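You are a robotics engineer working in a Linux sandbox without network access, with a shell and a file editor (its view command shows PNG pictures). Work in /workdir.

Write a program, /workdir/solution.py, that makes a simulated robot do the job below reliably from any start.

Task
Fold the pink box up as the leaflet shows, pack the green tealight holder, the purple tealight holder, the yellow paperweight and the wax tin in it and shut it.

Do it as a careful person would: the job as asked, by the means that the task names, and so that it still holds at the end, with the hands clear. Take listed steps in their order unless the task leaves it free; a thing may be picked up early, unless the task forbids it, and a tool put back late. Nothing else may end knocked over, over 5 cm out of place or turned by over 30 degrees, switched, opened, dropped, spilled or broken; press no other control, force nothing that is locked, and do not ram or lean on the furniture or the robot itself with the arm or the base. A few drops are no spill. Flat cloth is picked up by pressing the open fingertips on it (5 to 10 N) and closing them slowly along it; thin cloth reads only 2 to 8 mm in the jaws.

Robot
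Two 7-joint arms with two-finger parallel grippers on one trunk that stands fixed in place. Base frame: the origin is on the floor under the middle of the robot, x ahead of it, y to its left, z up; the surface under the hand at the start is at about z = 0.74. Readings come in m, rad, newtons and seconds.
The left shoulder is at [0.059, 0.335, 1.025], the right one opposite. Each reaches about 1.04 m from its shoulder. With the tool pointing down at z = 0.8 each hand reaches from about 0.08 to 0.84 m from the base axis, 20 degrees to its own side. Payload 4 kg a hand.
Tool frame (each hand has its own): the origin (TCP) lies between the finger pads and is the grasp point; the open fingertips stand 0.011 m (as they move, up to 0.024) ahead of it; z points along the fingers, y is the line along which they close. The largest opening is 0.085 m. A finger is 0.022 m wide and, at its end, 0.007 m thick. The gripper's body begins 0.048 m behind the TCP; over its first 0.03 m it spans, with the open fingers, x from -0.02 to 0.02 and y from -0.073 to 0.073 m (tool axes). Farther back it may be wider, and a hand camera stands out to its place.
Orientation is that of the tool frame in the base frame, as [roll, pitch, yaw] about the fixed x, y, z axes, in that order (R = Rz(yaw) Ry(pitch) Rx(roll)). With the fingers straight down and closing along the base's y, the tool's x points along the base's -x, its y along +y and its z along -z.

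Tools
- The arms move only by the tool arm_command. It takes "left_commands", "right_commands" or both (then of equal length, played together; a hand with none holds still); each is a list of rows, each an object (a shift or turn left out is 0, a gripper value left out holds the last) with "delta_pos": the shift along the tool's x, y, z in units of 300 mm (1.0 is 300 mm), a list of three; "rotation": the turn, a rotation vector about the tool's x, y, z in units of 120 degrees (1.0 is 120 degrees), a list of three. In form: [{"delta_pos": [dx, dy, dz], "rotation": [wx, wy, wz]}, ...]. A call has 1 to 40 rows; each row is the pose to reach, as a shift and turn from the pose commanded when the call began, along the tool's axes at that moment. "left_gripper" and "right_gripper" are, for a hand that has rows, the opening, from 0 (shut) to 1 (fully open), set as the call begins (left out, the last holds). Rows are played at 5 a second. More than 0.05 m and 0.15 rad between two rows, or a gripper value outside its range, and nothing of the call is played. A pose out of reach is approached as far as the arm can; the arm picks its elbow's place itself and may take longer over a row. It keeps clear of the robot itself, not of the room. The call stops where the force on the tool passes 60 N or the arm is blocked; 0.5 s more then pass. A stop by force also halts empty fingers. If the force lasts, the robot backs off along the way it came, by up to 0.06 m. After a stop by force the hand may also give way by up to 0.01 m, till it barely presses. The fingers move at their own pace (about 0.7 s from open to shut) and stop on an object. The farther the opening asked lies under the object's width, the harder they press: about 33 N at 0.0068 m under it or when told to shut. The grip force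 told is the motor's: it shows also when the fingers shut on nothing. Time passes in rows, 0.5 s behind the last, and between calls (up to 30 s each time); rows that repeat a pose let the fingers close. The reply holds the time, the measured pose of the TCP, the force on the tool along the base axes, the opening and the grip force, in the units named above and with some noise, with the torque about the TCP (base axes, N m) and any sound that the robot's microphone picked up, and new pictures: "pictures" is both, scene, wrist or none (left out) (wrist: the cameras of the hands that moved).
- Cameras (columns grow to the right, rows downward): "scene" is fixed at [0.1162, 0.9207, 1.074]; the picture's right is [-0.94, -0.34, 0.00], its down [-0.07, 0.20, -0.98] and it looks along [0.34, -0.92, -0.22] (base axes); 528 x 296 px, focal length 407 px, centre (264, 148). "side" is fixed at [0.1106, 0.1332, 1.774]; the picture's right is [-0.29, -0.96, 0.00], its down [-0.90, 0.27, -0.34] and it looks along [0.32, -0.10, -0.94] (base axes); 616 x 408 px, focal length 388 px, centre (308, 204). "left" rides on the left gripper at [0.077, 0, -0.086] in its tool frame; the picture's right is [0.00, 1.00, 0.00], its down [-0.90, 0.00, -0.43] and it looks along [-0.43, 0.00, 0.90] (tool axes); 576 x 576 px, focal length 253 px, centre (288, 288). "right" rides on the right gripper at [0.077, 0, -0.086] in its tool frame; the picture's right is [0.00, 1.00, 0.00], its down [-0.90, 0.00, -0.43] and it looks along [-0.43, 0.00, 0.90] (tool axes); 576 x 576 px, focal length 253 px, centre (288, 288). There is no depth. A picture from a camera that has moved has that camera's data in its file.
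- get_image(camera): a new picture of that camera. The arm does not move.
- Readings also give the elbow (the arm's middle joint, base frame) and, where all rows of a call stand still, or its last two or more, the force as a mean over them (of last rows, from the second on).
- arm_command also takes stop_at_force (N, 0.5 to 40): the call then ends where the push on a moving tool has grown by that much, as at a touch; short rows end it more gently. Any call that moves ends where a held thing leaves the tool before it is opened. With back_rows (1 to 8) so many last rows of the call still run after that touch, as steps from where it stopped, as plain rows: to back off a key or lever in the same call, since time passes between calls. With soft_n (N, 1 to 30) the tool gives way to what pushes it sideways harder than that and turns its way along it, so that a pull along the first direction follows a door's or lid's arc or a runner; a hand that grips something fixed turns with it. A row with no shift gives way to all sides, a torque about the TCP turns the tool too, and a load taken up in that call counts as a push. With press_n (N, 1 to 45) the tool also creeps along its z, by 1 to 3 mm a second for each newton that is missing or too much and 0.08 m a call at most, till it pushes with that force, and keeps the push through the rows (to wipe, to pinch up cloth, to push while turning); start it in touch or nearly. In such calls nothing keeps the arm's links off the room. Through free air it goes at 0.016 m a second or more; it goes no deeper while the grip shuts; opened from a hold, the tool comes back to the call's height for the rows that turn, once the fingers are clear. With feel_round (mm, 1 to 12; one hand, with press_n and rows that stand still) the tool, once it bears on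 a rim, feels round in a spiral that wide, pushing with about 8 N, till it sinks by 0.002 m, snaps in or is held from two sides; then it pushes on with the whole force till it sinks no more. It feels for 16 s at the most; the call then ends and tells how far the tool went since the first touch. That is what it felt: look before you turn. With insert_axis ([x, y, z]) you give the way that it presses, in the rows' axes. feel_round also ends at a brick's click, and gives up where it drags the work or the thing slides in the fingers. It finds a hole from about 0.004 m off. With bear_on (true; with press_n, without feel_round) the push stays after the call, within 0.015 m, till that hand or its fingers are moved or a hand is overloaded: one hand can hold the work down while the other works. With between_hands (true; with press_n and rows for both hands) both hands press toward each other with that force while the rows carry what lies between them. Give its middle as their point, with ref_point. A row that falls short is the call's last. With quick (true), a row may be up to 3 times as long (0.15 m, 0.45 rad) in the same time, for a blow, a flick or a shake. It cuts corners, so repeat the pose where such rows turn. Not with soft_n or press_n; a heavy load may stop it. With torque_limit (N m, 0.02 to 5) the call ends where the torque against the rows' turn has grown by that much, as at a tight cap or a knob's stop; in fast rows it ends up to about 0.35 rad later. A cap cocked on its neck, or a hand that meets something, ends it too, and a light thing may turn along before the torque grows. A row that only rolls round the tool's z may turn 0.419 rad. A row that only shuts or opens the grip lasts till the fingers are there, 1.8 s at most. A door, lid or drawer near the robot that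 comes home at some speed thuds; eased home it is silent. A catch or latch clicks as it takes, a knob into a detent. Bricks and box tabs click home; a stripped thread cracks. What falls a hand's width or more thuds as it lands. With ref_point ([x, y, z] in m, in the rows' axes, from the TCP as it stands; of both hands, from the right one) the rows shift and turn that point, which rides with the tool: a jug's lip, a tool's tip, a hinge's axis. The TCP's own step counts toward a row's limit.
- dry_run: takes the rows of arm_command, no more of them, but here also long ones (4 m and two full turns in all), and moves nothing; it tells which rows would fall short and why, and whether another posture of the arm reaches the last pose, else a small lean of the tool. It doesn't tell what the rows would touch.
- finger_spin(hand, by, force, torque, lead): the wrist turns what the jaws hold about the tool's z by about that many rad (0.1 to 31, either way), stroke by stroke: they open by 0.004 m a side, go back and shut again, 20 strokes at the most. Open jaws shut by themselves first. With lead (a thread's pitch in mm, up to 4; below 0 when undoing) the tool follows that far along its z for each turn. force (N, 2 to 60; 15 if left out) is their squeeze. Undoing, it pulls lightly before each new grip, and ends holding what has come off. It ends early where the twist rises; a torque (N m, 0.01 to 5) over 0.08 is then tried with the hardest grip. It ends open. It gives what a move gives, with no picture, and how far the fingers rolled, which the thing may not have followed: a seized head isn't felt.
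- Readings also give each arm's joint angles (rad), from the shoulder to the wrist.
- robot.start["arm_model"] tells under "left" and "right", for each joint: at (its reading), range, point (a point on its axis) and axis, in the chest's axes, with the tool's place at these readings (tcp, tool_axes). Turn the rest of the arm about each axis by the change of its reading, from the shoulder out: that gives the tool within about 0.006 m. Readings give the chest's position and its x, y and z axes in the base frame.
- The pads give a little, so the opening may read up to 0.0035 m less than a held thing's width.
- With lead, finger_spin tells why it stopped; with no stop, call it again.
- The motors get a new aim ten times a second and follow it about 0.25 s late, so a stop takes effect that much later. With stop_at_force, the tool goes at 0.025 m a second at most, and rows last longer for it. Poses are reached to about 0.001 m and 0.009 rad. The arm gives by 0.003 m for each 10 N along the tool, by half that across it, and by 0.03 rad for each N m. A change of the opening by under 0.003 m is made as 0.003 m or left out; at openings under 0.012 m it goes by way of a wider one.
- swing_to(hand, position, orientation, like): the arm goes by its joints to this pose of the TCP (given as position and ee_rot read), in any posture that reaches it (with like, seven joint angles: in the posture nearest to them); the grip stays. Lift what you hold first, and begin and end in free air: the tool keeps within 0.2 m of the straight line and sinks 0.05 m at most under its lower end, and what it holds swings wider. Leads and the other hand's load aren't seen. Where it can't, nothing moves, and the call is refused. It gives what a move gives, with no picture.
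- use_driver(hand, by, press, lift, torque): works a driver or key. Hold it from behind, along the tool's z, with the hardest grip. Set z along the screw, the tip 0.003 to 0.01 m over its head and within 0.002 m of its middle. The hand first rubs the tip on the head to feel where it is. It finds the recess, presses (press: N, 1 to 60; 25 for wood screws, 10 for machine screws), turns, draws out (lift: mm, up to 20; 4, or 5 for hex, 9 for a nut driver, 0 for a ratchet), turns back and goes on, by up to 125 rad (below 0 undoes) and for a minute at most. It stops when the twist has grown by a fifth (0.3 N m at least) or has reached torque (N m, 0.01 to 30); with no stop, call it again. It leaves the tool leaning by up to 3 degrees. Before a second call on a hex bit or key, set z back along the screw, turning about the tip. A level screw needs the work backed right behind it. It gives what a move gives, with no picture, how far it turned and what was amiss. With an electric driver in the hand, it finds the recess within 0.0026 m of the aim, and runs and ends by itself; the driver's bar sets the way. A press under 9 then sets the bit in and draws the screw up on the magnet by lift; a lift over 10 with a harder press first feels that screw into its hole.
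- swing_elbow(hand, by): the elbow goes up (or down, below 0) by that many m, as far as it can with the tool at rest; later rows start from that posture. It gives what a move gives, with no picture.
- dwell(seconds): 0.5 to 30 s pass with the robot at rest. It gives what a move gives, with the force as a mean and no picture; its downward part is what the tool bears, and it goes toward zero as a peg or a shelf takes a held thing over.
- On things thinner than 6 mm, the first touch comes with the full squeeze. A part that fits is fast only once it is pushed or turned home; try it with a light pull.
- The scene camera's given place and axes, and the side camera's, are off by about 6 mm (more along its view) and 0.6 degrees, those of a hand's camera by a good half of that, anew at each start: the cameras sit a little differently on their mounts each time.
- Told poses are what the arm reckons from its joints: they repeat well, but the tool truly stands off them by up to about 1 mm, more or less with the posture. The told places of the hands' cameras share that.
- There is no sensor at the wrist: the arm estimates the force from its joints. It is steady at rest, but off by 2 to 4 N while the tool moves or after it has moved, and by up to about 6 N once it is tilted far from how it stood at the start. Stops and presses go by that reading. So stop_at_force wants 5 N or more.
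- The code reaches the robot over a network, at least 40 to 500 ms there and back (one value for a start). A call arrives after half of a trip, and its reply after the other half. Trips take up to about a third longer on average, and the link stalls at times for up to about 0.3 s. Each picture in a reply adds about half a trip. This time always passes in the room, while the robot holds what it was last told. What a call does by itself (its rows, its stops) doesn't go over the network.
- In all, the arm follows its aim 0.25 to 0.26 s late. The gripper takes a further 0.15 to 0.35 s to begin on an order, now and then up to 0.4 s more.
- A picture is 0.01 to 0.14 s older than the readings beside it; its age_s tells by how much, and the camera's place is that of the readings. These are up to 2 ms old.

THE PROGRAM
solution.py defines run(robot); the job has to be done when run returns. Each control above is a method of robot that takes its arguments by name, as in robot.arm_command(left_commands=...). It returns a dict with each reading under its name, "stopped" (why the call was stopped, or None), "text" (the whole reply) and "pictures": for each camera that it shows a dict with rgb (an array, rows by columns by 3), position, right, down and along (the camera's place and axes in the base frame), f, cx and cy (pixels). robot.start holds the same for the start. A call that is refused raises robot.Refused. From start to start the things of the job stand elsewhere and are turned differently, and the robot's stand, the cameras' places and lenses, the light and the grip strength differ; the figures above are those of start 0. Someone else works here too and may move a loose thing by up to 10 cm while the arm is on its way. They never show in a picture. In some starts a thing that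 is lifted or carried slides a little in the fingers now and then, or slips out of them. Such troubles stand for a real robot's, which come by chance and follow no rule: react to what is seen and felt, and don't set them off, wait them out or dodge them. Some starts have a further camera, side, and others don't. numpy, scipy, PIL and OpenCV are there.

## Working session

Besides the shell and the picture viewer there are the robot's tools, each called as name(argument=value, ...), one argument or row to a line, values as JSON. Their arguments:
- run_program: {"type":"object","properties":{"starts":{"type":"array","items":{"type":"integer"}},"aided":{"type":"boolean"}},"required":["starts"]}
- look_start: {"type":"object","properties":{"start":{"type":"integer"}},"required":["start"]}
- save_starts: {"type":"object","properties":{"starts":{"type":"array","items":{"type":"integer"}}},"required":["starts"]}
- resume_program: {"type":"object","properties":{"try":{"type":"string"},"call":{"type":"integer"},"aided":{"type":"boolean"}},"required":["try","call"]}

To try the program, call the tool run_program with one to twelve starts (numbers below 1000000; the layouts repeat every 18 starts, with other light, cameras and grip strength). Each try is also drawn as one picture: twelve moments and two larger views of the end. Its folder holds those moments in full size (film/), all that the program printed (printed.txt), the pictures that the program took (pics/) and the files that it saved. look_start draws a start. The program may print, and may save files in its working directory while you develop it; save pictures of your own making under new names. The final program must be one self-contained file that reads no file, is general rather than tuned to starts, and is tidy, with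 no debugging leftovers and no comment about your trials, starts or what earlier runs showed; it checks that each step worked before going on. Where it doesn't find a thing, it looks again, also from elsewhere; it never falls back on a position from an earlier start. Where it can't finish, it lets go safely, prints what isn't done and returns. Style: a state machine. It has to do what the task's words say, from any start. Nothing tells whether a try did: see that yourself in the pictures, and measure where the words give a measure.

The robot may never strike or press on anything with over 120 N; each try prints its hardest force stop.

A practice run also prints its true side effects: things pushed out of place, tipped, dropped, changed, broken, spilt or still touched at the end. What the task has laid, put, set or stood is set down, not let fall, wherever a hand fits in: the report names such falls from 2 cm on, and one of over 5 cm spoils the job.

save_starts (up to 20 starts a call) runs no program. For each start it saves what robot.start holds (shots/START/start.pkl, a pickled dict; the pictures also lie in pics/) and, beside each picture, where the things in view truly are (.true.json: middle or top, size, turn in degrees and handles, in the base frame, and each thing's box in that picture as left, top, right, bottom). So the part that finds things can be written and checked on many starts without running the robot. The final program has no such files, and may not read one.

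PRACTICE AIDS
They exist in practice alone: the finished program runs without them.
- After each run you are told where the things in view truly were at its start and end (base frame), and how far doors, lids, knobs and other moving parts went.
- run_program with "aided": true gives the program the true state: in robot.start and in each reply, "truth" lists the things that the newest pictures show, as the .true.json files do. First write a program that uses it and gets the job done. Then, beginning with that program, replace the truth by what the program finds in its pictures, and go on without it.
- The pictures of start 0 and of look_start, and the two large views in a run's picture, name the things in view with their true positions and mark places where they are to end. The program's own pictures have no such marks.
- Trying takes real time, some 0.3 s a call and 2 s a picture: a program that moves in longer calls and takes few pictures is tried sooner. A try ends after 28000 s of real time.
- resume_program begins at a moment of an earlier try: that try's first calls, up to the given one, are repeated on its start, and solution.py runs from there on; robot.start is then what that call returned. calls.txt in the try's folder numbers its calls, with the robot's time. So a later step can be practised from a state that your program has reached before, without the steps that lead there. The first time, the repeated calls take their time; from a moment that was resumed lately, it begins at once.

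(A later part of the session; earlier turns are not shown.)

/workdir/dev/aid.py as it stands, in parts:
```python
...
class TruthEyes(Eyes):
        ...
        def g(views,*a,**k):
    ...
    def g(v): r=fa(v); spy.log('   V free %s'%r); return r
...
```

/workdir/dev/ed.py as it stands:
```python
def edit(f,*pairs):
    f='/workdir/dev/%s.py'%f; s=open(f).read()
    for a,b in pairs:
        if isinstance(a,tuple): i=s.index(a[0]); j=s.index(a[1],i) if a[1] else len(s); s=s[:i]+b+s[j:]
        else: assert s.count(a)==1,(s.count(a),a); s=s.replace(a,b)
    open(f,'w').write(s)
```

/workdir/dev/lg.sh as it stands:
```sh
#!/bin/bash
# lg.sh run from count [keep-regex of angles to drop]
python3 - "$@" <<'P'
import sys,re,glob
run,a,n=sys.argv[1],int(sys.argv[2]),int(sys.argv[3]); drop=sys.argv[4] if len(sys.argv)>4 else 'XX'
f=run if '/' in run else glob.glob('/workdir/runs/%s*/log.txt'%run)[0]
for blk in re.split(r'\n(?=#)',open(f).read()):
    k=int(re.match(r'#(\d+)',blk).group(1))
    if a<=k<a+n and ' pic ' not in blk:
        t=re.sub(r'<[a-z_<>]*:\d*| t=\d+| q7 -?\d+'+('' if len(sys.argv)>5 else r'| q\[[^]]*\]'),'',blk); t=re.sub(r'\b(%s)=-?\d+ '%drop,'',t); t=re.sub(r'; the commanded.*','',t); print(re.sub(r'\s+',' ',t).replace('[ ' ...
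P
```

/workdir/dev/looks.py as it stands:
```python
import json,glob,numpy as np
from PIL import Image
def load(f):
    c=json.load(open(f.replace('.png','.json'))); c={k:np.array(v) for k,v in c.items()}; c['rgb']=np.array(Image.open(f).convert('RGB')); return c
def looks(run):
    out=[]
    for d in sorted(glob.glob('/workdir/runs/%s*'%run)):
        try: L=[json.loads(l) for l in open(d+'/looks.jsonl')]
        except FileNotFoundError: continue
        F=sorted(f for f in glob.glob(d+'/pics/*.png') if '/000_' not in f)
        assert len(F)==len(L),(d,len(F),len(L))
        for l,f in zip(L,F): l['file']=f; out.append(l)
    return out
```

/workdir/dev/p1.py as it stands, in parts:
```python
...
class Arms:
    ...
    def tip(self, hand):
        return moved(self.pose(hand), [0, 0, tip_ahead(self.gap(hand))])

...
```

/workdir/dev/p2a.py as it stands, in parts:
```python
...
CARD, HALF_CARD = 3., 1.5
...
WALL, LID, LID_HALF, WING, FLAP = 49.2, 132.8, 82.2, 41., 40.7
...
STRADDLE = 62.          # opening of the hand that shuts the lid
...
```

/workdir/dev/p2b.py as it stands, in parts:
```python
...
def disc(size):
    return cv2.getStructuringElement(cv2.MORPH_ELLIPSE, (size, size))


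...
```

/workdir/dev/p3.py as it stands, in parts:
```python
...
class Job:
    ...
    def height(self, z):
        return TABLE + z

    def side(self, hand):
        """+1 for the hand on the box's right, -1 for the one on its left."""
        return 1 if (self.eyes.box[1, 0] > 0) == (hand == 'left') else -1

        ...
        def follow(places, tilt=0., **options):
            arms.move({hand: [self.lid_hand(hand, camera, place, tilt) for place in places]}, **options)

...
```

run_program(
  starts=[5,8,9,10,11],
  aided=true,
)

```text
start 5: the program ran to its end; ended at 986 s after 411 calls; force stops 0; side effects: none; picture: runs/049_start5/film.png
truly, at the start (base frame, m): pink box middle [0.513, 0.056, 0.741], turned -75.0 degrees; green tealight holder middle [0.431, 0.304, 0.751], turned -132.0 degrees; pink box inside top [0.515, 0.057, 0.743], turned -75.0 degrees; purple tealight holder middle [0.432, -0.241, 0.751], turned 61.0 degrees; yellow paperweight middle [0.435, -0.161, 0.749], turned -2.0 degrees; wax tin middle [0.646, 0.323, 0.749], turned -146.0 degrees; pink box right side middle [0.543, -0.051, 0.741], turned to 0.0 degrees (shut 90.0, open 0.0); pink box right front ear middle [0.449, -0.077, 0.741], turned to -0.0 degrees (shut 90.0, open 0.0); pink box right back ear middle [0.635, -0.025, 0.741], turned to 0.0 degrees (shut 90.0, open 0.0); pink box front wall middle [0.42, 0.031, 0.741], turned to -0.0 degrees (shut 90.0, open 0.0); pink box wall top middle [0.393, 0.023, 0.741], turned to -0.0 degrees (shut 90.0, open 0.0); pink box inner wall middle [0.367, 0.016, 0.741], turned to -0.0 degrees (shut 90.0, open 0.0); pink box back wall middle [0.606, 0.082, 0.741], turned to -0.0 degrees (shut 90.0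, open 0.0); pink box left side middle [0.484, 0.163, 0.741], turned to 0.0 degrees (shut 90.0, open 0.0); pink box right lid wing middle [0.723, 0.01, 0.741], turned to 0.0 degrees (shut 90.0, open 0.0); pink box left back ear middle [0.576, 0.189, 0.741], turned to 0.0 degrees (shut 90.0, open 0.0)
truly, at the end (base frame, m): pink box middle [0.416, 0.027, 0.741], turned -73.0 degrees; green tealight holder middle [0.452, 0.003, 0.754], turned -130.0 degrees; pink box inside top [0.418, 0.027, 0.743], turned -73.0 degrees; purple tealight holder middle [0.4, -0.011, 0.754], turned 62.0 degrees; yellow paperweight middle [0.384, 0.055, 0.752], turned 16.0 degrees; wax tin middle [0.434, 0.069, 0.752], turned -159.0 degrees; pink box right side middle [0.441, -0.056, 0.766], turned to 89.5 degrees (shut 90.0, open 0.0); pink box left side middle [0.392, 0.11, 0.766], turned to 89.5 degrees (shut 90.0, open 0.0); pink box left lid wing middle [0.397, 0.107, 0.769], turned to 90.3 degrees (shut 90.0, open 0.0); pink box right lid wing middle [0.443, -0.051, 0.769], turned to 89.6 degrees (shut 90.0, open 0.0); pink box left back ear middle [0.465, 0.103, 0.766], turned to 89.5 degrees (shut 90.0, open 0.0); pink box right front ear middle [0.367, -0.048, 0.766], turned to 89.6 degrees (shut 90.0, open 0.0); folded teal t-shirt middle [0.496, -0.445, 0.771], turned -89.0 degrees; folded teal t-shirt middle [0.499, -0.441, 0.75], turned -91.0 degrees; pink box wall top middle [0.351, 0.007, 0.791], turned to 88.7 degrees (shut 90.0, open 0.0); pink box right back ear middle [0.499, -0.01, 0.766], turned to 89.5 degrees (shut 90.0, open 0.0)
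truly, parts that move: pink box right side turns from 90 (shut) to 0 (open) degrees: 0 at the start, 0 to 135.2 on the way, 89.5 at the end; pink box right front ear turns from 90 (shut) to 0 (open) degrees: -0 at the start, -1.6 to 164.6 on the way, 89.6 at the end; pink box right back ear turns from 90 (shut) to 0 (open) degrees: 0 at the start, -1.6 to 162.9 on the way, 89.5 at the end; pink box front wall turns from 90 (shut) to 0 (open) degrees: -0 at the start, -0.1 to 90.6 on the way, 89.4 at the end; pink box wall top turns from 90 (shut) to 0 (open) degrees: -0 at the start, -0 to 89.5 on the way, 88.7 at the end; pink box inner wall turns from 90 (shut) to 0 (open) degrees: -0 at the start, -0 to 128.5 on the way, 90.4 at the end; pink box back wall turns from 90 (shut) to 0 (open) degrees: -0 at the start, -1.9 to 90.5 on the way, 88.9 at the end; pink box left side turns from 90 (shut) to 0 (open) degrees: 0 at the start, 0 to 135.4 on the way, 89.5 at the end
0#19 1#43 2#68 3#96 4#124 5#178 6#194 7#224 8#252 9#277 10#300 11#319 12#338 13#356 14#374 15#411 The box is folded, packed and shut.
Ls=90 Rs=90 LF=90 RF=90 LB=90 RB=90 fw=89 top=89 in=90 bw=89 lid=94 flap=86 Lw=90 Rw=90 [0.416, 0.027, 0.741] -73.0 0 [('gre', [36.0, 28.0, 14.0], 0), ('pur', [34.0, -26.0, 14.0], 0), ('yel', [-34.0, -22.0, 12.0], 0), ('wax', [-32.0, 30.0, 12.0], 0)]

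start 8: the program ran to its end; ended at 949 s after 411 calls; force stops 0; side effects: none; picture: runs/049_start8/film.png
truly, at the start (base frame, m): pink box middle [0.51, 0.003, 0.741], turned -108.0 degrees; green tealight holder middle [0.661, 0.201, 0.751], turned 130.0 degrees; pink box inside top [0.511, 0.002, 0.743], turned -108.0 degrees; purple tealight holder middle [0.577, -0.246, 0.751], turned 63.0 degrees; yellow paperweight middle [0.475, -0.351, 0.749], turned -47.0 degrees; wax tin middle [0.474, 0.231, 0.749], turned 161.0 degrees; pink box right back ear middle [0.565, -0.132, 0.741], turned to 0.0 degrees (shut 90.0, open 0.0); pink box right side middle [0.474, -0.103, 0.741], turned to 0.0 degrees (shut 90.0, open 0.0); pink box left front ear middle [0.452, 0.139, 0.741], turned to -0.0 degrees (shut 90.0, open 0.0); pink box right lid wing middle [0.658, -0.152, 0.741], turned to 0.0 degrees (shut 90.0, open 0.0); pink box right front ear middle [0.382, -0.072, 0.741], turned to -0.0 degrees (shut 90.0, open 0.0); pink box inner wall middle [0.366, 0.051, 0.741], turned to -0.0 degrees (shut 90.0, open 0.0); pink box left side middle [0.545, 0.108, 0.741], turned to 0.0 degrees (shut 90.0, open 0.0); pink box wall top middle [0.392, 0.042, 0.741], turned to -0.0 degrees (shut 90.0, open 0.0); pink box front wall middle [0.418, 0.033, 0.741], turned to -0.0 degrees (shut 90.0, open 0.0); pink box back wall middle [0.601, -0.027, 0.741], turned to -0.0 degrees (shut 90.0, open 0.0)
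truly, at the end (base frame, m): pink box middle [0.417, 0.035, 0.741], turned -109.0 degrees; green tealight holder middle [0.433, -0.003, 0.754], turned 96.0 degrees; pink box inside top [0.419, 0.035, 0.743], turned -109.0 degrees; yellow paperweight middle [0.409, 0.078, 0.752], turned 42.0 degrees; wax tin middle [0.458, 0.06, 0.752], turned 142.0 degrees; pink box left side middle [0.446, 0.117, 0.766], turned to 89.6 degrees (shut 90.0, open 0.0); pink box right lid wing middle [0.395, -0.044, 0.769], turned to 89.5 degrees (shut 90.0, open 0.0); pink box left lid wing middle [0.449, 0.112, 0.77], turned to 89.4 degrees (shut 90.0, open 0.0); pink box right side middle [0.389, -0.046, 0.766], turned to 89.6 degrees (shut 90.0, open 0.0); pink box right back ear middle [0.463, -0.043, 0.766], turned to 89.5 degrees (shut 90.0, open 0.0); pink box left front ear middle [0.371, 0.112, 0.766], turned to 89.6 degrees (shut 90.0, open 0.0); pink box wall top middle [0.353, 0.058, 0.791], turned to 88.8 degrees (shut 90.0, open 0.0); pink box left back ear middle [0.501, 0.069, 0.766], turned to 89.5 degrees (shut 90.0, open 0.0); pink box lid middle [0.424, 0.033, 0.788], turned to 94.5 degrees (shut 90.0, open 0.0); pink box right front ear middle [0.334, 0.003, 0.766], turned to 89.6 degrees (shut 90.0, open 0.0); pink box front wall middle [0.349, 0.059, 0.766], turned to 89.4 degrees (shut 90.0, open 0.0)
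truly, parts that move: pink box right back ear turns from 90 (shut) to 0 (open) degrees: 0 at the start, -2.2 to 161.9 on the way, 89.5 at the end; pink box right side turns from 90 (shut) to 0 (open) degrees: 0 at the start, 0 to 135.8 on the way, 89.6 at the end; pink box left front ear turns from 90 (shut) to 0 (open) degrees: -0 at the start, -2.1 to 164 on the way, 89.6 at the end; pink box right lid wing turns from 90 (shut) to 0 (open) degrees: 0 at the start, 0 to 170.9 on the way, 89.5 at the end; pink box right front ear turns from 90 (shut) to 0 (open) degrees: -0 at the start, -2.2 to 160.8 on the way, 89.6 at the end; pink box inner wall turns from 90 (shut) to 0 (open) degrees: -0 at the start, -0 to 137.8 on the way, 90.4 at the end; pink box left side turns from 90 (shut) to 0 (open) degrees: 0 at the start, 0 to 135.6 on the way, 89.6 at the end; pink box wall top turns from 90 (shut) to 0 (open) degrees: -0 at the start, -0 to 90.1 on the way, 88.8 at the end
0#19 1#43 2#68 3#96 4#124 5#178 6#194 7#225 8#253 9#277 10#300 11#320 12#339 13#358 14#376 15#411 The box is folded, packed and shut.
Ls=90 Rs=90 LF=90 RF=90 LB=90 RB=90 fw=89 top=89 in=90 bw=88 lid=94 flap=85 Lw=89 Rw=90 [0.417, 0.035, 0.741] -109.0 0 [('gre', [30.0, 29.0, 14.0], 0), ('pur', [34.0, -24.0, 14.0], 0), ('yel', [-38.0, -21.0, 12.0], 0), ('wax', [-37.0, 31.0, 12.0], 0)]

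start 9: the program ran to its end; ended at 871 s after 417 calls; force stops 0; side effects: none; picture: runs/049_start9/film.png
truly, at the start (base frame, m): pink box middle [0.483, 0.058, 0.741], turned -77.0 degrees; green tealight holder middle [0.397, 0.323, 0.751], turned -176.0 degrees; pink box inside top [0.485, 0.058, 0.743], turned -77.0 degrees; purple tealight holder middle [0.321, -0.124, 0.751], turned -72.0 degrees; yellow paperweight middle [0.443, -0.169, 0.749], turned -160.0 degrees; wax tin middle [0.4, 0.241, 0.749], turned 48.0 degrees; pink box left back ear middle [0.551, 0.188, 0.741], turned to 0.0 degrees (shut 90.0, open 0.0); pink box left lid wing middle [0.645, 0.199, 0.741], turned to 0.0 degrees (shut 90.0, open 0.0); pink box left side middle [0.458, 0.166, 0.741], turned to 0.0 degrees (shut 90.0, open 0.0); pink box back wall middle [0.577, 0.08, 0.741], turned to -0.0 degrees (shut 90.0, open 0.0); pink box left front ear middle [0.363, 0.143, 0.741], turned to -0.0 degrees (shut 90.0, open 0.0); pink box right front ear middle [0.414, -0.073, 0.741], turned to -0.0 degrees (shut 90.0, open 0.0); pink box lid middle [0.666, 0.101, 0.741], turned to -0.0 degrees (shut 90.0, open 0.0); pink box right side middle [0.509, -0.051, 0.741], turned to 0.0 degrees (shut 90.0, open 0.0); pink box lid flap middle [0.75, 0.121, 0.741], turned to 0.0 degrees (shut 90.0, open 0.0); pink box front wall middle [0.39, 0.035, 0.741], turned to -0.0 degrees (shut 90.0, open 0.0)
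truly, at the end (base frame, m): pink box middle [0.41, 0.041, 0.741], turned -77.0 degrees; green tealight holder middle [0.445, 0.016, 0.754], turned 167.0 degrees; pink box inside top [0.412, 0.041, 0.743], turned -77.0 degrees; purple tealight holder middle [0.392, 0.003, 0.754], turned -73.0 degrees; yellow paperweight middle [0.379, 0.07, 0.752], turned -167.0 degrees; wax tin middle [0.432, 0.083, 0.752], turned 46.0 degrees; pink box left lid wing middle [0.396, 0.122, 0.77], turned to 88.6 degrees (shut 90.0, open 0.0); pink box left side middle [0.39, 0.125, 0.766], turned to 89.5 degrees (shut 90.0, open 0.0); pink box right side middle [0.43, -0.044, 0.766], turned to 89.5 degrees (shut 90.0, open 0.0); pink box right lid wing middle [0.433, -0.039, 0.77], turned to 88.4 degrees (shut 90.0, open 0.0); pink box left back ear middle [0.463, 0.114, 0.766], turned to 89.5 degrees (shut 90.0, open 0.0); pink box right front ear middle [0.356, -0.031, 0.766], turned to 89.6 degrees (shut 90.0, open 0.0); folded teal t-shirt middle [0.446, -0.445, 0.771], turned -89.0 degrees; folded teal t-shirt middle [0.449, -0.441, 0.75], turned -91.0 degrees; pink box right back ear middle [0.49, -0.001, 0.766], turned to 89.5 degrees (shut 90.0, open 0.0); pink box left front ear middle [0.33, 0.081, 0.766], turned to 89.6 degrees (shut 90.0, open 0.0)
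truly, parts that move: pink box left back ear turns from 90 (shut) to 0 (open) degrees: 0 at the start, -3 to 161.8 on the way, 89.5 at the end; pink box left lid wing turns from 90 (shut) to 0 (open) degrees: 0 at the start, 0 to 172 on the way, 88.6 at the end; pink box left side turns from 90 (shut) to 0 (open) degrees: 0 at the start, 0 to 136.2 on the way, 89.5 at the end; pink box back wall turns from 90 (shut) to 0 (open) degrees: -0 at the start, -1.2 to 90.5 on the way, 87.5 at the end; pink box left front ear turns from 90 (shut) to 0 (open) degrees: -0 at the start, -3 to 160.7 on the way, 89.6 at the end; pink box right front ear turns from 90 (shut) to 0 (open) degrees: -0 at the start, -2.5 to 162.4 on the way, 89.6 at the end; pink box lid turns from 90 (shut) to 0 (open) degrees: -0 at the start, -0.1 to 94.1 on the way, 94.1 at the end; pink box right side turns from 90 (shut) to 0 (open) degrees: 0 at the start, 0 to 135.8 on the way, 89.5 at the end
0#19 1#43 2#68 3#96 4#124 5#178 6#194 7#224 8#252 9#278 10#301 11#324 12#343 13#362 14#380 15#417 The box is folded, packed and shut.
Ls=90 Rs=90 LF=90 RF=90 LB=90 RB=90 fw=89 top=88 in=91 bw=88 lid=94 flap=86 Lw=89 Rw=88 [0.41, 0.041, 0.741] -77.0 0 [('gre', [30.0, 29.0, 14.0], 0), ('pur', [31.0, -25.0, 14.0], 0), ('yel', [-37.0, -23.0, 12.0], 0), ('wax', [-38.0, 31.0, 12.0], 0)]

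start 10: the program ran to its end; ended at 926 s after 413 calls; force stops 0; side effects: none; picture: runs/049_start10/film.png
truly, at the start (base frame, m): pink box middle [0.507, 0.036, 0.741], turned -84.0 degrees; green tealight holder middle [0.431, 0.244, 0.751], turned 161.0 degrees; pink box inside top [0.509, 0.036, 0.743], turned -84.0 degrees; purple tealight holder middle [0.62, -0.221, 0.751], turned -137.0 degrees; yellow paperweight middle [0.516, -0.297, 0.749], turned -167.0 degrees; wax tin middle [0.579, 0.263, 0.749], turned 124.0 degrees; pink box left side middle [0.495, 0.147, 0.741], turned to 0.0 degrees (shut 90.0, open 0.0); pink box left back ear middle [0.59, 0.157, 0.741], turned to 0.0 degrees (shut 90.0, open 0.0); pink box left front ear middle [0.398, 0.136, 0.741], turned to -0.0 degrees (shut 90.0, open 0.0); pink box right front ear middle [0.423, -0.085, 0.741], turned to -0.0 degrees (shut 90.0, open 0.0); pink box right side middle [0.52, -0.074, 0.741], turned to 0.0 degrees (shut 90.0, open 0.0); pink box left lid wing middle [0.685, 0.157, 0.741], turned to 0.0 degrees (shut 90.0, open 0.0); pink box back wall middle [0.603, 0.047, 0.741], turned to -0.0 degrees (shut 90.0, open 0.0); pink box front wall middle [0.412, 0.025, 0.741], turned to -0.0 degrees (shut 90.0, open 0.0); pink box wall top middle [0.384, 0.022, 0.741], turned to -0.0 degrees (shut 90.0, open 0.0); pink box inner wall middle [0.357, 0.019, 0.741], turned to -0.0 degrees (shut 90.0, open 0.0)
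truly, at the end (base frame, m): pink box middle [0.4, 0.022, 0.741], turned -83.0 degrees; green tealight holder middle [0.434, -0.006, 0.754], turned 153.0 degrees; pink box inside top [0.402, 0.022, 0.743], turned -83.0 degrees; purple tealight holder middle [0.378, -0.015, 0.754], turned -119.0 degrees; yellow paperweight middle [0.372, 0.051, 0.752], turned -113.0 degrees; wax tin middle [0.428, 0.062, 0.752], turned 124.0 degrees; pink box left side middle [0.389, 0.108, 0.766], turned to 89.6 degrees (shut 90.0, open 0.0); pink box left lid wing middle [0.393, 0.104, 0.769], turned to 89.2 degrees (shut 90.0, open 0.0); pink box right side middle [0.411, -0.064, 0.766], turned to 89.6 degrees (shut 90.0, open 0.0); pink box right lid wing middle [0.414, -0.059, 0.769], turned to 89.0 degrees (shut 90.0, open 0.0); pink box left back ear middle [0.46, 0.089, 0.766], turned to 89.5 degrees (shut 90.0, open 0.0); pink box right front ear middle [0.34, -0.044, 0.766], turned to 89.6 degrees (shut 90.0, open 0.0); pink box right back ear middle [0.476, -0.028, 0.766], turned to 89.5 degrees (shut 90.0, open 0.0); pink box left front ear middle [0.325, 0.07, 0.766], turned to 89.6 degrees (shut 90.0, open 0.0); pink box lid middle [0.406, 0.023, 0.787], turned to 93.9 degrees (shut 90.0, open 0.0); pink box wall top middle [0.332, 0.013, 0.791], turned to 87.3 degrees (shut 90.0, open 0.0)
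truly, parts that move: pink box left side turns from 90 (shut) to 0 (open) degrees: 0 at the start, 0 to 135.8 on the way, 89.6 at the end; pink box left back ear turns from 90 (shut) to 0 (open) degrees: 0 at the start, -2.4 to 161.9 on the way, 89.5 at the end; pink box left front ear turns from 90 (shut) to 0 (open) degrees: -0 at the start, -2.4 to 160.9 on the way, 89.6 at the end; pink box right front ear turns from 90 (shut) to 0 (open) degrees: -0 at the start, -2.6 to 161.1 on the way, 89.6 at the end; pink box right side turns from 90 (shut) to 0 (open) degrees: 0 at the start, 0 to 135.9 on the way, 89.6 at the end; pink box left lid wing turns from 90 (shut) to 0 (open) degrees: 0 at the start, 0 to 170.9 on the way, 89.2 at the end; pink box back wall turns from 90 (shut) to 0 (open) degrees: -0 at the start, -1.2 to 90.5 on the way, 88.8 at the end; pink box front wall turns from 90 (shut) to 0 (open) degrees: -0 at the start, -0.1 to 90.6 on the way, 89.4 at the end
0#19 1#43 2#68 3#96 4#123 5#178 6#194 7#224 8#253 9#278 10#301 11#320 12#340 13#359 14#377 15#413 The box is folded, packed and shut.
Ls=90 Rs=90 LF=90 RF=90 LB=90 RB=90 fw=89 top=87 in=92 bw=89 lid=94 flap=86 Lw=89 Rw=89 [0.4, 0.022, 0.741] -83.0 0 [('gre', [30.0, 33.0, 14.0], 0), ('pur', [32.0, -24.0, 14.0], 0), ('yel', [-34.0, -22.0, 12.0], 0), ('wax', [-38.0, 35.0, 12.0], 0)]

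start 11: the program ran to its end; ended at 846 s after 416 calls; force stops 0; side effects: none; picture: runs/049_start11/film.png
truly, at the start (base frame, m): pink box middle [0.493, -0.002, 0.741], turned -71.0 degrees; green tealight holder middle [0.379, 0.303, 0.751], turned 111.0 degrees; pink box inside top [0.494, -0.002, 0.743], turned -71.0 degrees; purple tealight holder middle [0.698, -0.126, 0.751], turned -175.0 degrees; yellow paperweight middle [0.651, -0.269, 0.749], turned -55.0 degrees; wax tin middle [0.512, 0.288, 0.749], turned -155.0 degrees; pink box left back ear middle [0.548, 0.134, 0.741], turned to 0.0 degrees (shut 90.0, open 0.0); pink box left side middle [0.457, 0.103, 0.741], turned to 0.0 degrees (shut 90.0, open 0.0); pink box left lid wing middle [0.64, 0.154, 0.741], turned to 0.0 degrees (shut 90.0, open 0.0); pink box right side middle [0.528, -0.107, 0.741], turned to 0.0 degrees (shut 90.0, open 0.0); pink box right front ear middle [0.436, -0.139, 0.741], turned to -0.0 degrees (shut 90.0, open 0.0); pink box left front ear middle [0.365, 0.072, 0.741], turned to -0.0 degrees (shut 90.0, open 0.0); pink box back wall middle [0.584, 0.029, 0.741], turned to -0.0 degrees (shut 90.0, open 0.0); pink box right back ear middle [0.619, -0.077, 0.741], turned to 0.0 degrees (shut 90.0, open 0.0); pink box lid middle [0.67, 0.058, 0.741], turned to 0.0 degrees (shut 90.0, open 0.0); pink box front wall middle [0.401, -0.033, 0.741], turned to -0.0 degrees (shut 90.0, open 0.0)
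truly, at the end (base frame, m): pink box middle [0.406, -0.034, 0.741], turned -70.0 degrees; green tealight holder middle [0.447, -0.055, 0.754], turned 117.0 degrees; pink box inside top [0.408, -0.034, 0.743], turned -70.0 degrees; purple tealight holder middle [0.393, -0.074, 0.754], turned -155.0 degrees; yellow paperweight middle [0.373, -0.009, 0.752], turned 19.0 degrees; wax tin middle [0.423, 0.008, 0.752], turned -151.0 degrees; folded teal t-shirt middle [0.446, -0.445, 0.771], turned -89.0 degrees; folded teal t-shirt middle [0.449, -0.441, 0.75], turned -91.0 degrees; pink box right side middle [0.436, -0.116, 0.766], turned to 89.6 degrees (shut 90.0, open 0.0); pink box right lid wing middle [0.439, -0.11, 0.769], turned to 88.5 degrees (shut 90.0, open 0.0); pink box left lid wing middle [0.382, 0.044, 0.769], turned to 88.8 degrees (shut 90.0, open 0.0); pink box left back ear middle [0.45, 0.045, 0.766], turned to 89.5 degrees (shut 90.0, open 0.0); pink box left side middle [0.376, 0.047, 0.766], turned to 89.6 degrees (shut 90.0, open 0.0); pink box right front ear middle [0.362, -0.112, 0.766], turned to 89.6 degrees (shut 90.0, open 0.0); pink box wall top middle [0.342, -0.058, 0.79], turned to 90.6 degrees (shut 90.0, open 0.0); pink box right back ear middle [0.491, -0.066, 0.766], turned to 89.5 degrees (shut 90.0, open 0.0)
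truly, parts that move: pink box left back ear turns from 90 (shut) to 0 (open) degrees: 0 at the start, -2.6 to 162.7 on the way, 89.5 at the end; pink box left side turns from 90 (shut) to 0 (open) degrees: 0 at the start, 0 to 135.9 on the way, 89.6 at the end; pink box left lid wing turns from 90 (shut) to 0 (open) degrees: 0 at the start, 0 to 171.3 on the way, 88.8 at the end; pink box right side turns from 90 (shut) to 0 (open) degrees: 0 at the start, 0 to 135.3 on the way, 89.6 at the end; pink box right front ear turns from 90 (shut) to 0 (open) degrees: -0 at the start, -1.6 to 159.4 on the way, 89.6 at the end; pink box left front ear turns from 90 (shut) to 0 (open) degrees: -0 at the start, -2.6 to 161.7 on the way, 89.6 at the end; pink box back wall turns from 90 (shut) to 0 (open) degrees: -0 at the start, -0.8 to 90.5 on the way, 87.6 at the end; pink box right back ear turns from 90 (shut) to 0 (open) degrees: 0 at the start, -1.6 to 161.2 on the way, 89.5 at the end
0#19 1#43 2#68 3#96 4#124 5#177 6#193 7#223 8#251 9#276 10#299 11#322 12#342 13#361 14#380 15#416 The box is folded, packed and shut.
Ls=90 Rs=90 LF=90 RF=90 LB=90 RB=90 fw=89 top=91 in=88 bw=88 lid=95 flap=85 Lw=89 Rw=88 [0.406, -0.034, 0.741] -70.0 0 [('gre', [36.0, 33.0, 14.0], 0), ('pur', [35.0, -24.0, 14.0], 0), ('yel', [-33.0, -21.0, 12.0], 0), ('wax', [-31.0, 32.0, 12.0], 0)]
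```

```bash
cd /workdir; ls *.png dev/*.png /tmp/*leaf* 2>/dev/null | head -20; python3 - <<'E'
import json,glob
T=json.load(open(glob.glob('shots/7/pics/*side.true.json')[0])) if glob.glob('shots/7/pics/*side.true.json') else None
print(glob.glob('shots/7/pics/*')[:14])
E
grep -c . runs/049_start5/log.txt; dev/lg.sh /workdir/runs/049_start5/log.txt 278 23 'Ls|Rs|LF|RF|LB|RB|fw|top|in' | cut -c1-170
```

```text
dev/a.png
dev/b.png
dev/side0.png
dev/side1.png
['shots/7/pics/000_scene.png', 'shots/7/pics/000_left.json', 'shots/7/pics/000_left.png', 'shots/7/pics/000_side.true.json', 'shots/7/pics/000_scene.json', 'shots/7/pics/000_scene.true.json', 'shots/7/pics/000_right.true.json', 'shots/7/pics/000_right.png', 'shots/7/pics/000_left.true.json', 'shots/7/pics/000_side.json', 'shots/7/pics/000_right.json', 'shots/7/pics/000_side.png']
866
#278 swing_to right flap=55 Lw=91 Rw=90 [0.429, 0.03, 0.742] -73.0 0
#279 circle:382 | r7 [76. -68. 92.2] F[-3 1 1] g0.0 flap=55 Lw=91 Rw=90 [0.429, 0.03, 0.742] -73.0 0
#281 approach:871 | r1 [76.1 -67.8 92.4] F[-1 1 2] g0.0 flap=55 Lw=91 Rw=90 [0.429, 0.03, 0.742] -73.0 0
#282 bear:878 | r1 [75.2 -68. 60.2] F[-1 1 2] g0.0 flap=55 Lw=91 Rw=90 [0.429, 0.03, 0.742] -73.0 0
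#283 bear:880 | r6 [76.4 -69. 52.1] F[-1 4 16] g0.0 flap=55 Lw=91 Rw=90 [0.429, 0.03, 0.743] -73.0 1
#284 bear:885 | r3 [76.4 -67.1 51.6] F[-2 -1 33] g0.0 flap=55 Lw=91 Rw=90 [0.429, 0.03, 0.742] -73.0 0
#285 swing_to left flap=55 Lw=91 Rw=90 [0.429, 0.03, 0.742] -73.0 0
#286 circle:382 | l10 [-38.9 267.1 76.3] F[1 0 0] g49.7 flap=55 Lw=91 Rw=90 [0.429, 0.03, 0.742] -73.0 0
#288 approach:871 | l1 [-39.3 267. 75.5] F[0 0 0] g49.7 flap=55 Lw=91 Rw=90 [0.429, 0.03, 0.742] -73.0 0
#289 raise_back:1292 | l2 [-38.5 267. 16.4] F[1 -2 0] g49.7 flap=55 Lw=91 Rw=90 [0.429, 0.03, 0.742] -73.0 0
#290 raise_back:1293 | l2 [-38.7 249.6 18. ] F[1 3 2] g50.1 flap=63 Lw=91 Rw=90 [0.429, 0.03, 0.742] -73.0 0
#291 raise_back:1296 | l6 [-37.8 252.2 15.8] F[1 -3 2] g2.9 flap=94 Lw=91 Rw=90 [0.429, 0.03, 0.742] -73.0 0
#292 raise_back:1299 | l40 [-39.5 149.7 178.2] F[0 -2 1] g2.9 lid=5 flap=48 Lw=91 Rw=90 [0.429, 0.03, 0.742] -73.0 1
#293 raise_back:1299 | l5 [-39.1 189.9 152.1] F[2 -2 0] g3.2 lid=3 flap=56 Lw=91 Rw=90 [0.43, 0.03, 0.742] -73.0 1
#294 grip:320 | l4 [-39.1 189.6 152.9] F[1 0 1] g34.1 lid=2 flap=56 Lw=91 Rw=90 [0.43, 0.03, 0.742] -73.0 0
#295 raise_back:1301 | l2 [-39.7 171.6 220.8] F[1 -1 0] g34.1 bw=29 lid=2 flap=55 Lw=91 Rw=90 [0.43, 0.03, 0.742] -73.0 0
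#296 lift:324 | l1 [-39.6 171.6 220.3] F[1 -1 0] g34.1 bw=29 lid=2 flap=55 Lw=91 Rw=90 [0.43, 0.03, 0.742] -73.0 0
#298 let_go:896 | r3 [73.9 -66.7 57.7] F[-2 2 -2] g0.0 bw=29 flap=55 Lw=91 Rw=90 [0.43, 0.03, 0.741] -73.0 0
#299 lift:324 | l2 [-38. 171.1 219.8] F[1 -1 1] g34.1 | r2 [74.1 -66.4 101. ] F[-3 0 -1] g0.0 bw=29 flap=55 Lw=91 Rw=90 [0.43, 0.03, 0.741] -73.0 0
#300 go_home:332 | l6 [-253. 77.5 191.3] F[1 -1 0] g34.1 | r6 [253.7 -77.9 190.8] F[-1 3 0] g0.0 bw=29 flap=55 Lw=91 Rw=90 [0.43, 0.03, 0.741] -73.0 0 == 10 done
```

```bash
cd /workdir; python3 - <<'E'
import sys; sys.path.insert(0,'dev')
exec(''.join(open('dev/%s.py'%p).read() for p in ('p1','p2a','p2b')))
from looks import *
best=[]
for run in ('049','047'):
  for l in looks(run):
    T=l['truth']; k=[n for n in T if 'leaflet' in n or 'instr' in n]
    p=load(l['file']); g=p['rgb'].astype(int); white=((g.min(2)>170)&(g.max(2)-g.min(2)<22))[:330]; pink=((g[...,0]+g[...,2]-2*g[...,1])>35)[:330]
    near=cv2.dilate(np.uint8(pink),disc(15))&white
    best.append((near.sum(),l['file']))
best.sort(reverse=True); print(best[:4])
Image.fromarray(np.hstack([load(f)['rgb'][:380] for _,f in best[:2]])).resize((1728,570),Image.LANCZOS).save('/tmp/leaf.png')
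E
```

```text
[(np.uint64(4304), '/workdir/runs/047_start2/pics/350_right.png'), (np.uint64(3752), '/workdir/runs/047_start3/pics/342_left.png'), (np.uint64(3191), '/workdir/runs/047_start0/pics/100_right.png'), (np.uint64(2839), '/workdir/runs/047_start2/pics/444_left.png')]
```

View /tmp/leaf.png

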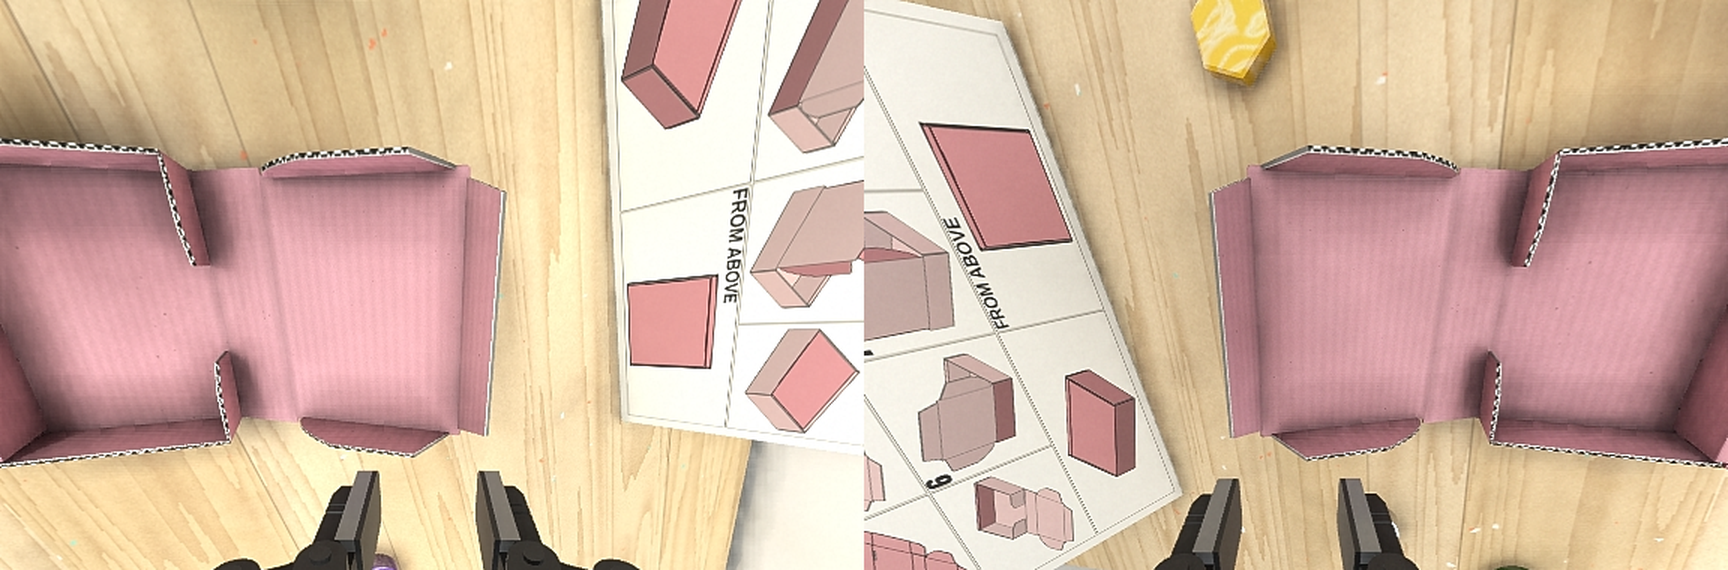

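```bash
cd /workdir; python3 - <<'E'
import sys; sys.path.insert(0,'dev')
from ed import edit
edit('p3',("""            follow([(STRADDLE - 69, WALL + CARD + 11)], 2, step=3, rest=2)
            follow([(STRADDLE - 69, WALL + CARD - 4)], -5, step=3, rest=2)
            if arms.tip(hand)[2] < self.height(WALL + CARD + 3):
""","""            follow([(STRADDLE - 66, WALL + CARD + 11)], 2, step=3, rest=2)
            follow([(STRADDLE - 71, WALL + CARD - 3)], -5, step=3, rest=2)
            if arms.tip(hand)[2] < self.height(WALL + CARD + 4):
"""))
E
cat > dev/final.sh <<'E'
#!/bin/bash
cd /workdir; cat dev/p1.py dev/p2a.py dev/p2b.py dev/p3.py dev/p4.py > solution.py; python3 -m py_compile solution.py; awk 'length>120{print FILENAME": "FNR": "length}' solution.py
E
chmod +x dev/final.sh; dev/final.sh; mkdir -p dev/bak11; cp dev/p*.py solution.py dev/bak11/
sed -n 12,200p dev/loc.py; wc -l dev/sim.py; grep -n "def crease\|def plast\|rest" dev/sim.py | head -20
```

```text
solution.py: 218: 121
solution.py: 233: 125
solution.py: 381: 121
solution.py: 583: 122
solution.py: 698: 122
solution.py: 754: 121
solution.py: 998: 122
solution.py: 1286: 124
solution.py: 1386: 123
solution.py: 1416: 130
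    return R@M['tcp']+t,R@np.array(M['tool_axes']).T,np.array(Pt),np.array(A)
class Loc(Sim):
    Refused=RuntimeError
    def __init__(s,start,stage=0,**kw):
        T=LAY[start]; S=pickle.load(open('shots/%d/start.pkl'%start,'rb')); s.S=S; s.names4=list(P['THINGS']); s.logname='dev/loc%d.log'%start; open(s.logname,'w')
        items=[(*T[n]['centre'][:2],T[n]['size'][0]/2,T[n]['size'][2],T[n]['yaw'] if 'yellow' in n else None) for n in s.names4]
        s.M={h:dict(S['arm_model'][h]) for h in HANDS}; s.Q={}; s.chest=np.array(S['chest position']); s.worst={}; s.clicked=stage>5
        for h,M in s.M.items(): M['P']=np.array(M['point']); M['A']=np.array(M['axis']); M['A']/=np.linalg.norm(M['A'],axis=1)[:,None]; M['q0']=np.array(M['at']); s.Q[h]=M['q0'].copy()
        pk={};q0={}
        if stage>4: pk={n:(133 if 'side' in n else 162) for n,*_ in PAN[:6]}
        if stage>5: pk.update({'front wall':91,'wall top':98,'inner wall':108}); q0={n:90 for n in ('left side','right side','left front ear','right front ear','front wall','wall top','inner wall')}
        if stage>9: pk.update({'lid flap':110,'left lid wing':170,'right lid wing':170})
        if stage>10: pk.update({'back wall':78})
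        Sim.__init__(s,items=[(x+3,y,*r) for x,y,*r in items],peaks=pk,q0=q0,**{**dict(My=1.05,mu_t=.5,mu_cc=.7,mu_p=.7,mu_f=.6),**kw})
        d,m=s.d,s.m; b=T['pink box']; y=np.radians(b['yaw']); d.qpos[:7]=[*b['centre'][:2],.7415,np.cos(y/2),0,0,np.sin(y/2)]
        if stage>5 and abs(b['yaw'])<104 or stage>5 and b['yaw']<0: d.qpos[:2]-=min(.1,max(0,b['centre'][0]-.39))*np.array([-np.sin(y),np.cos(y)])
        if stage>14: items=[(*(d.qpos[:2]+np.array([[np.cos(y),-np.sin(y)],[np.sin(y),np.cos(y)]])@P['THINGS'][n].slot/1000),0,i[3]+.006) for n,i in zip(s.names4,items)]
        for k in range(4): a=m.jnt_qposadr[m.body('it%d'%k).jntadr[0]]; d.qpos[a:a+7]=[*items[k][:2],.7402+items[k][3]/2,1,0,0,0]
        for h in HANDS:
            a=m.joint(h).qposadr[0]; R=Rot.from_euler('xyz',S[h+'_ee_rot']); p=np.array(S[h+'_position']); d.qpos[a:a+7]=[*p,*R.as_quat(scalar_first=True)]; s.cmd[h]=(p,R); s.aim(h,p,R)
        d.qvel[:]=0; s.steps(100); s.start={**s.reply(),'arm_model':S['arm_model'],'chest position':S['chest position'],'chest axes':S['chest axes']}; s.worst={}
    def ik(s,h,p,R):
        M=s.M[h]; q=s.Q[h]; lo,hi=np.array(M['range']).T
        for _ in range(8):
            t,Rr,Pt,A=fk(M,q); e=np.r_[p-s.chest-t,.2*cv2.Rodrigues(R@Rr.T)[0].ravel()]
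            if np.linalg.norm(e)<3e-4: break
            J=np.vstack([np.cross(A,t-Pt).T,.2*A.T]); q=np.clip(q+J.T@np.linalg.solve(J@J.T+1e-4*np.eye(6),e),lo,hi)
        s.Q[h]=q; s.bad('ik',-np.linalg.norm(e)*1000); s.bad('q7',175-abs(np.degrees(q[6]))); s.bad('q6',np.degrees(q[5]))
    def bad(s,k,v):
        if v<s.worst.get(k,(1e9,))[0]: s.worst[k]=(round(float(v)),round(s.d.time))
    def report(s):
        w,s.worst=s.worst,{}; f,s.maxf=s.maxf,0
        return ' '.join('%s=%d@%d'%(k,*v) for k,v in w.items() if v[0]<{'ik':-1,'q7':15,'gap':12,'q6':5}[k])+(' F%.0f'%f if f>45 else '')
    def arm_command(s,**kw):
        T={}
        for h in HANDS:
            p,R=s.cmd[h]; T[h]=[(p+R.apply(np.array(r['delta_pos'])*.3),(R*Rot.from_rotvec(np.array(r['rotation'])*np.radians(120))).as_matrix()) for r in kw.get(h+'_commands',[])]
            last=(p,R.as_matrix())
            for t in T[h]:
                assert np.linalg.norm(t[0]-last[0])<.05 and Rot.from_matrix(t[1]@last[1].T).magnitude()<.15; last=t; s.ik(h,*t)
            T[h]=T[h] or [last]*40
        for a,b in zip(T['left'],T['right']):
            B=P['hand_balls'](); s.bad('gap',(P['cdist'](P['moved'](P['pose'](a[0]*1000,a[1]),B[:,:3]),P['moved'](P['pose'](b[0]*1000,b[1]),B[:,:3]))-B[:,3:]-B[:,3]).min())
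        return Sim.arm_command(s,**kw)
    def swing_to(s,hand,position,orientation,like):
        p=np.array(position); R=Rot.from_euler('xyz',orientation); M=s.M[hand]; best=None; w=dict(s.worst)
        for q7 in (0,):
            d=p-s.chest-M['P'][1]; s.Q[hand]=np.array(like)
            for _ in range(8): s.ik(hand,p,R.as_matrix())
            t,Rr,_,_=fk(M,s.Q[hand]); c=np.linalg.norm(t+s.chest-p)*100+np.abs(Rr-R.as_matrix()).sum()*10+np.linalg.norm(s.Q[hand]-like)
            if best is None or c<best[0]: best=(c,s.Q[hand].copy())
        s.Q[hand]=best[1]; s.worst=w; a,A=s.cmd[hand]; dR=(A.inv()*R).as_rotvec()
        for t in np.linspace(0,1,100): s.cmd[hand]=(a*(1-t)+p*t,A*Rot.from_rotvec(dR*t)); s.aim(hand,*s.cmd[hand]); s.steps(10)
        s.steps(200); return s.reply()
    def reply(s,stop=None):
        r=Sim.reply(s,stop); d=s.d
        if s.locked() and not s.clicked: s.clicked=True; d.eq_active[-3:]=True; r['text']+='\nheard: click, click'
        for h in HANDS: r[h+'_joint angles']=s.Q[h].tolist(); r[h+'_elbow']=fk(s.M[h],s.Q[h])[2][3]+s.chest
        for k,n in enumerate(s.names4):
            b=d.body('it%d'%k); M=b.xmat.reshape(3,3); r['truth'].append({'name':n,'centre':np.round(b.xpos,4).tolist(),'yaw':LAY[s.st][n]['yaw']+np.degrees(np.arctan2(M[1,0],M[0,0])),'tilt':round(float(np.degrees(np.arccos(min(1,M[2,2])))))})
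        return r
if __name__=='__main__':
    first,last=int(sys.argv[1]),int(sys.argv[2])
    for st in map(int,sys.argv[3:]):
        print('=== start',st); Loc.st=st; s=Loc(st,first); t=time.time(); job=P['dev_run'](s,first,last,truth=True,tries=int(os.environ.get('TRIES',1))); print('%.0f s'%(time.time()-t),flush=True)
        pickle.dump((s.film,job.eyes.box),open('dev/film%d.pkl'%st,'wb'))
136 dev/sim.py
66:        s.peak=np.radians([max(10,peaks.get(n,10)) for n in s.names]); s.rest=s.restof(s.peak); d.qpos[s.q]=[np.radians(q0[n]) if n in q0 else r for n,r in zip(s.names,s.rest)]; d.eq_active[-3:]=bool(q0); s.cmd={}; s.grip={h:1. for h in HANDS}; s.gq={h:0. for h in HANDS}; s.film=[]; s.maxf=0; s.heard=''
70:    def restof(s,p): return np.maximum(0,s.ratio*(p-np.radians(10)))
75:            q=d.qpos[s.q]; up=q>s.peak; s.rest=np.where(up,s.rest+s.restof(q)-s.restof(s.peak),s.rest); s.peak=np.maximum(s.peak,q)
76:            e=s.peak-s.rest; lo=np.maximum(0,s.rest-e-q)*s.ratio; s.rest=s.rest-lo; s.peak=s.peak-lo/s.ratio
77:            m.jnt_stiffness[s.j]=s.My/(s.peak-s.rest); m.qpos_spring[s.q]=s.rest
```

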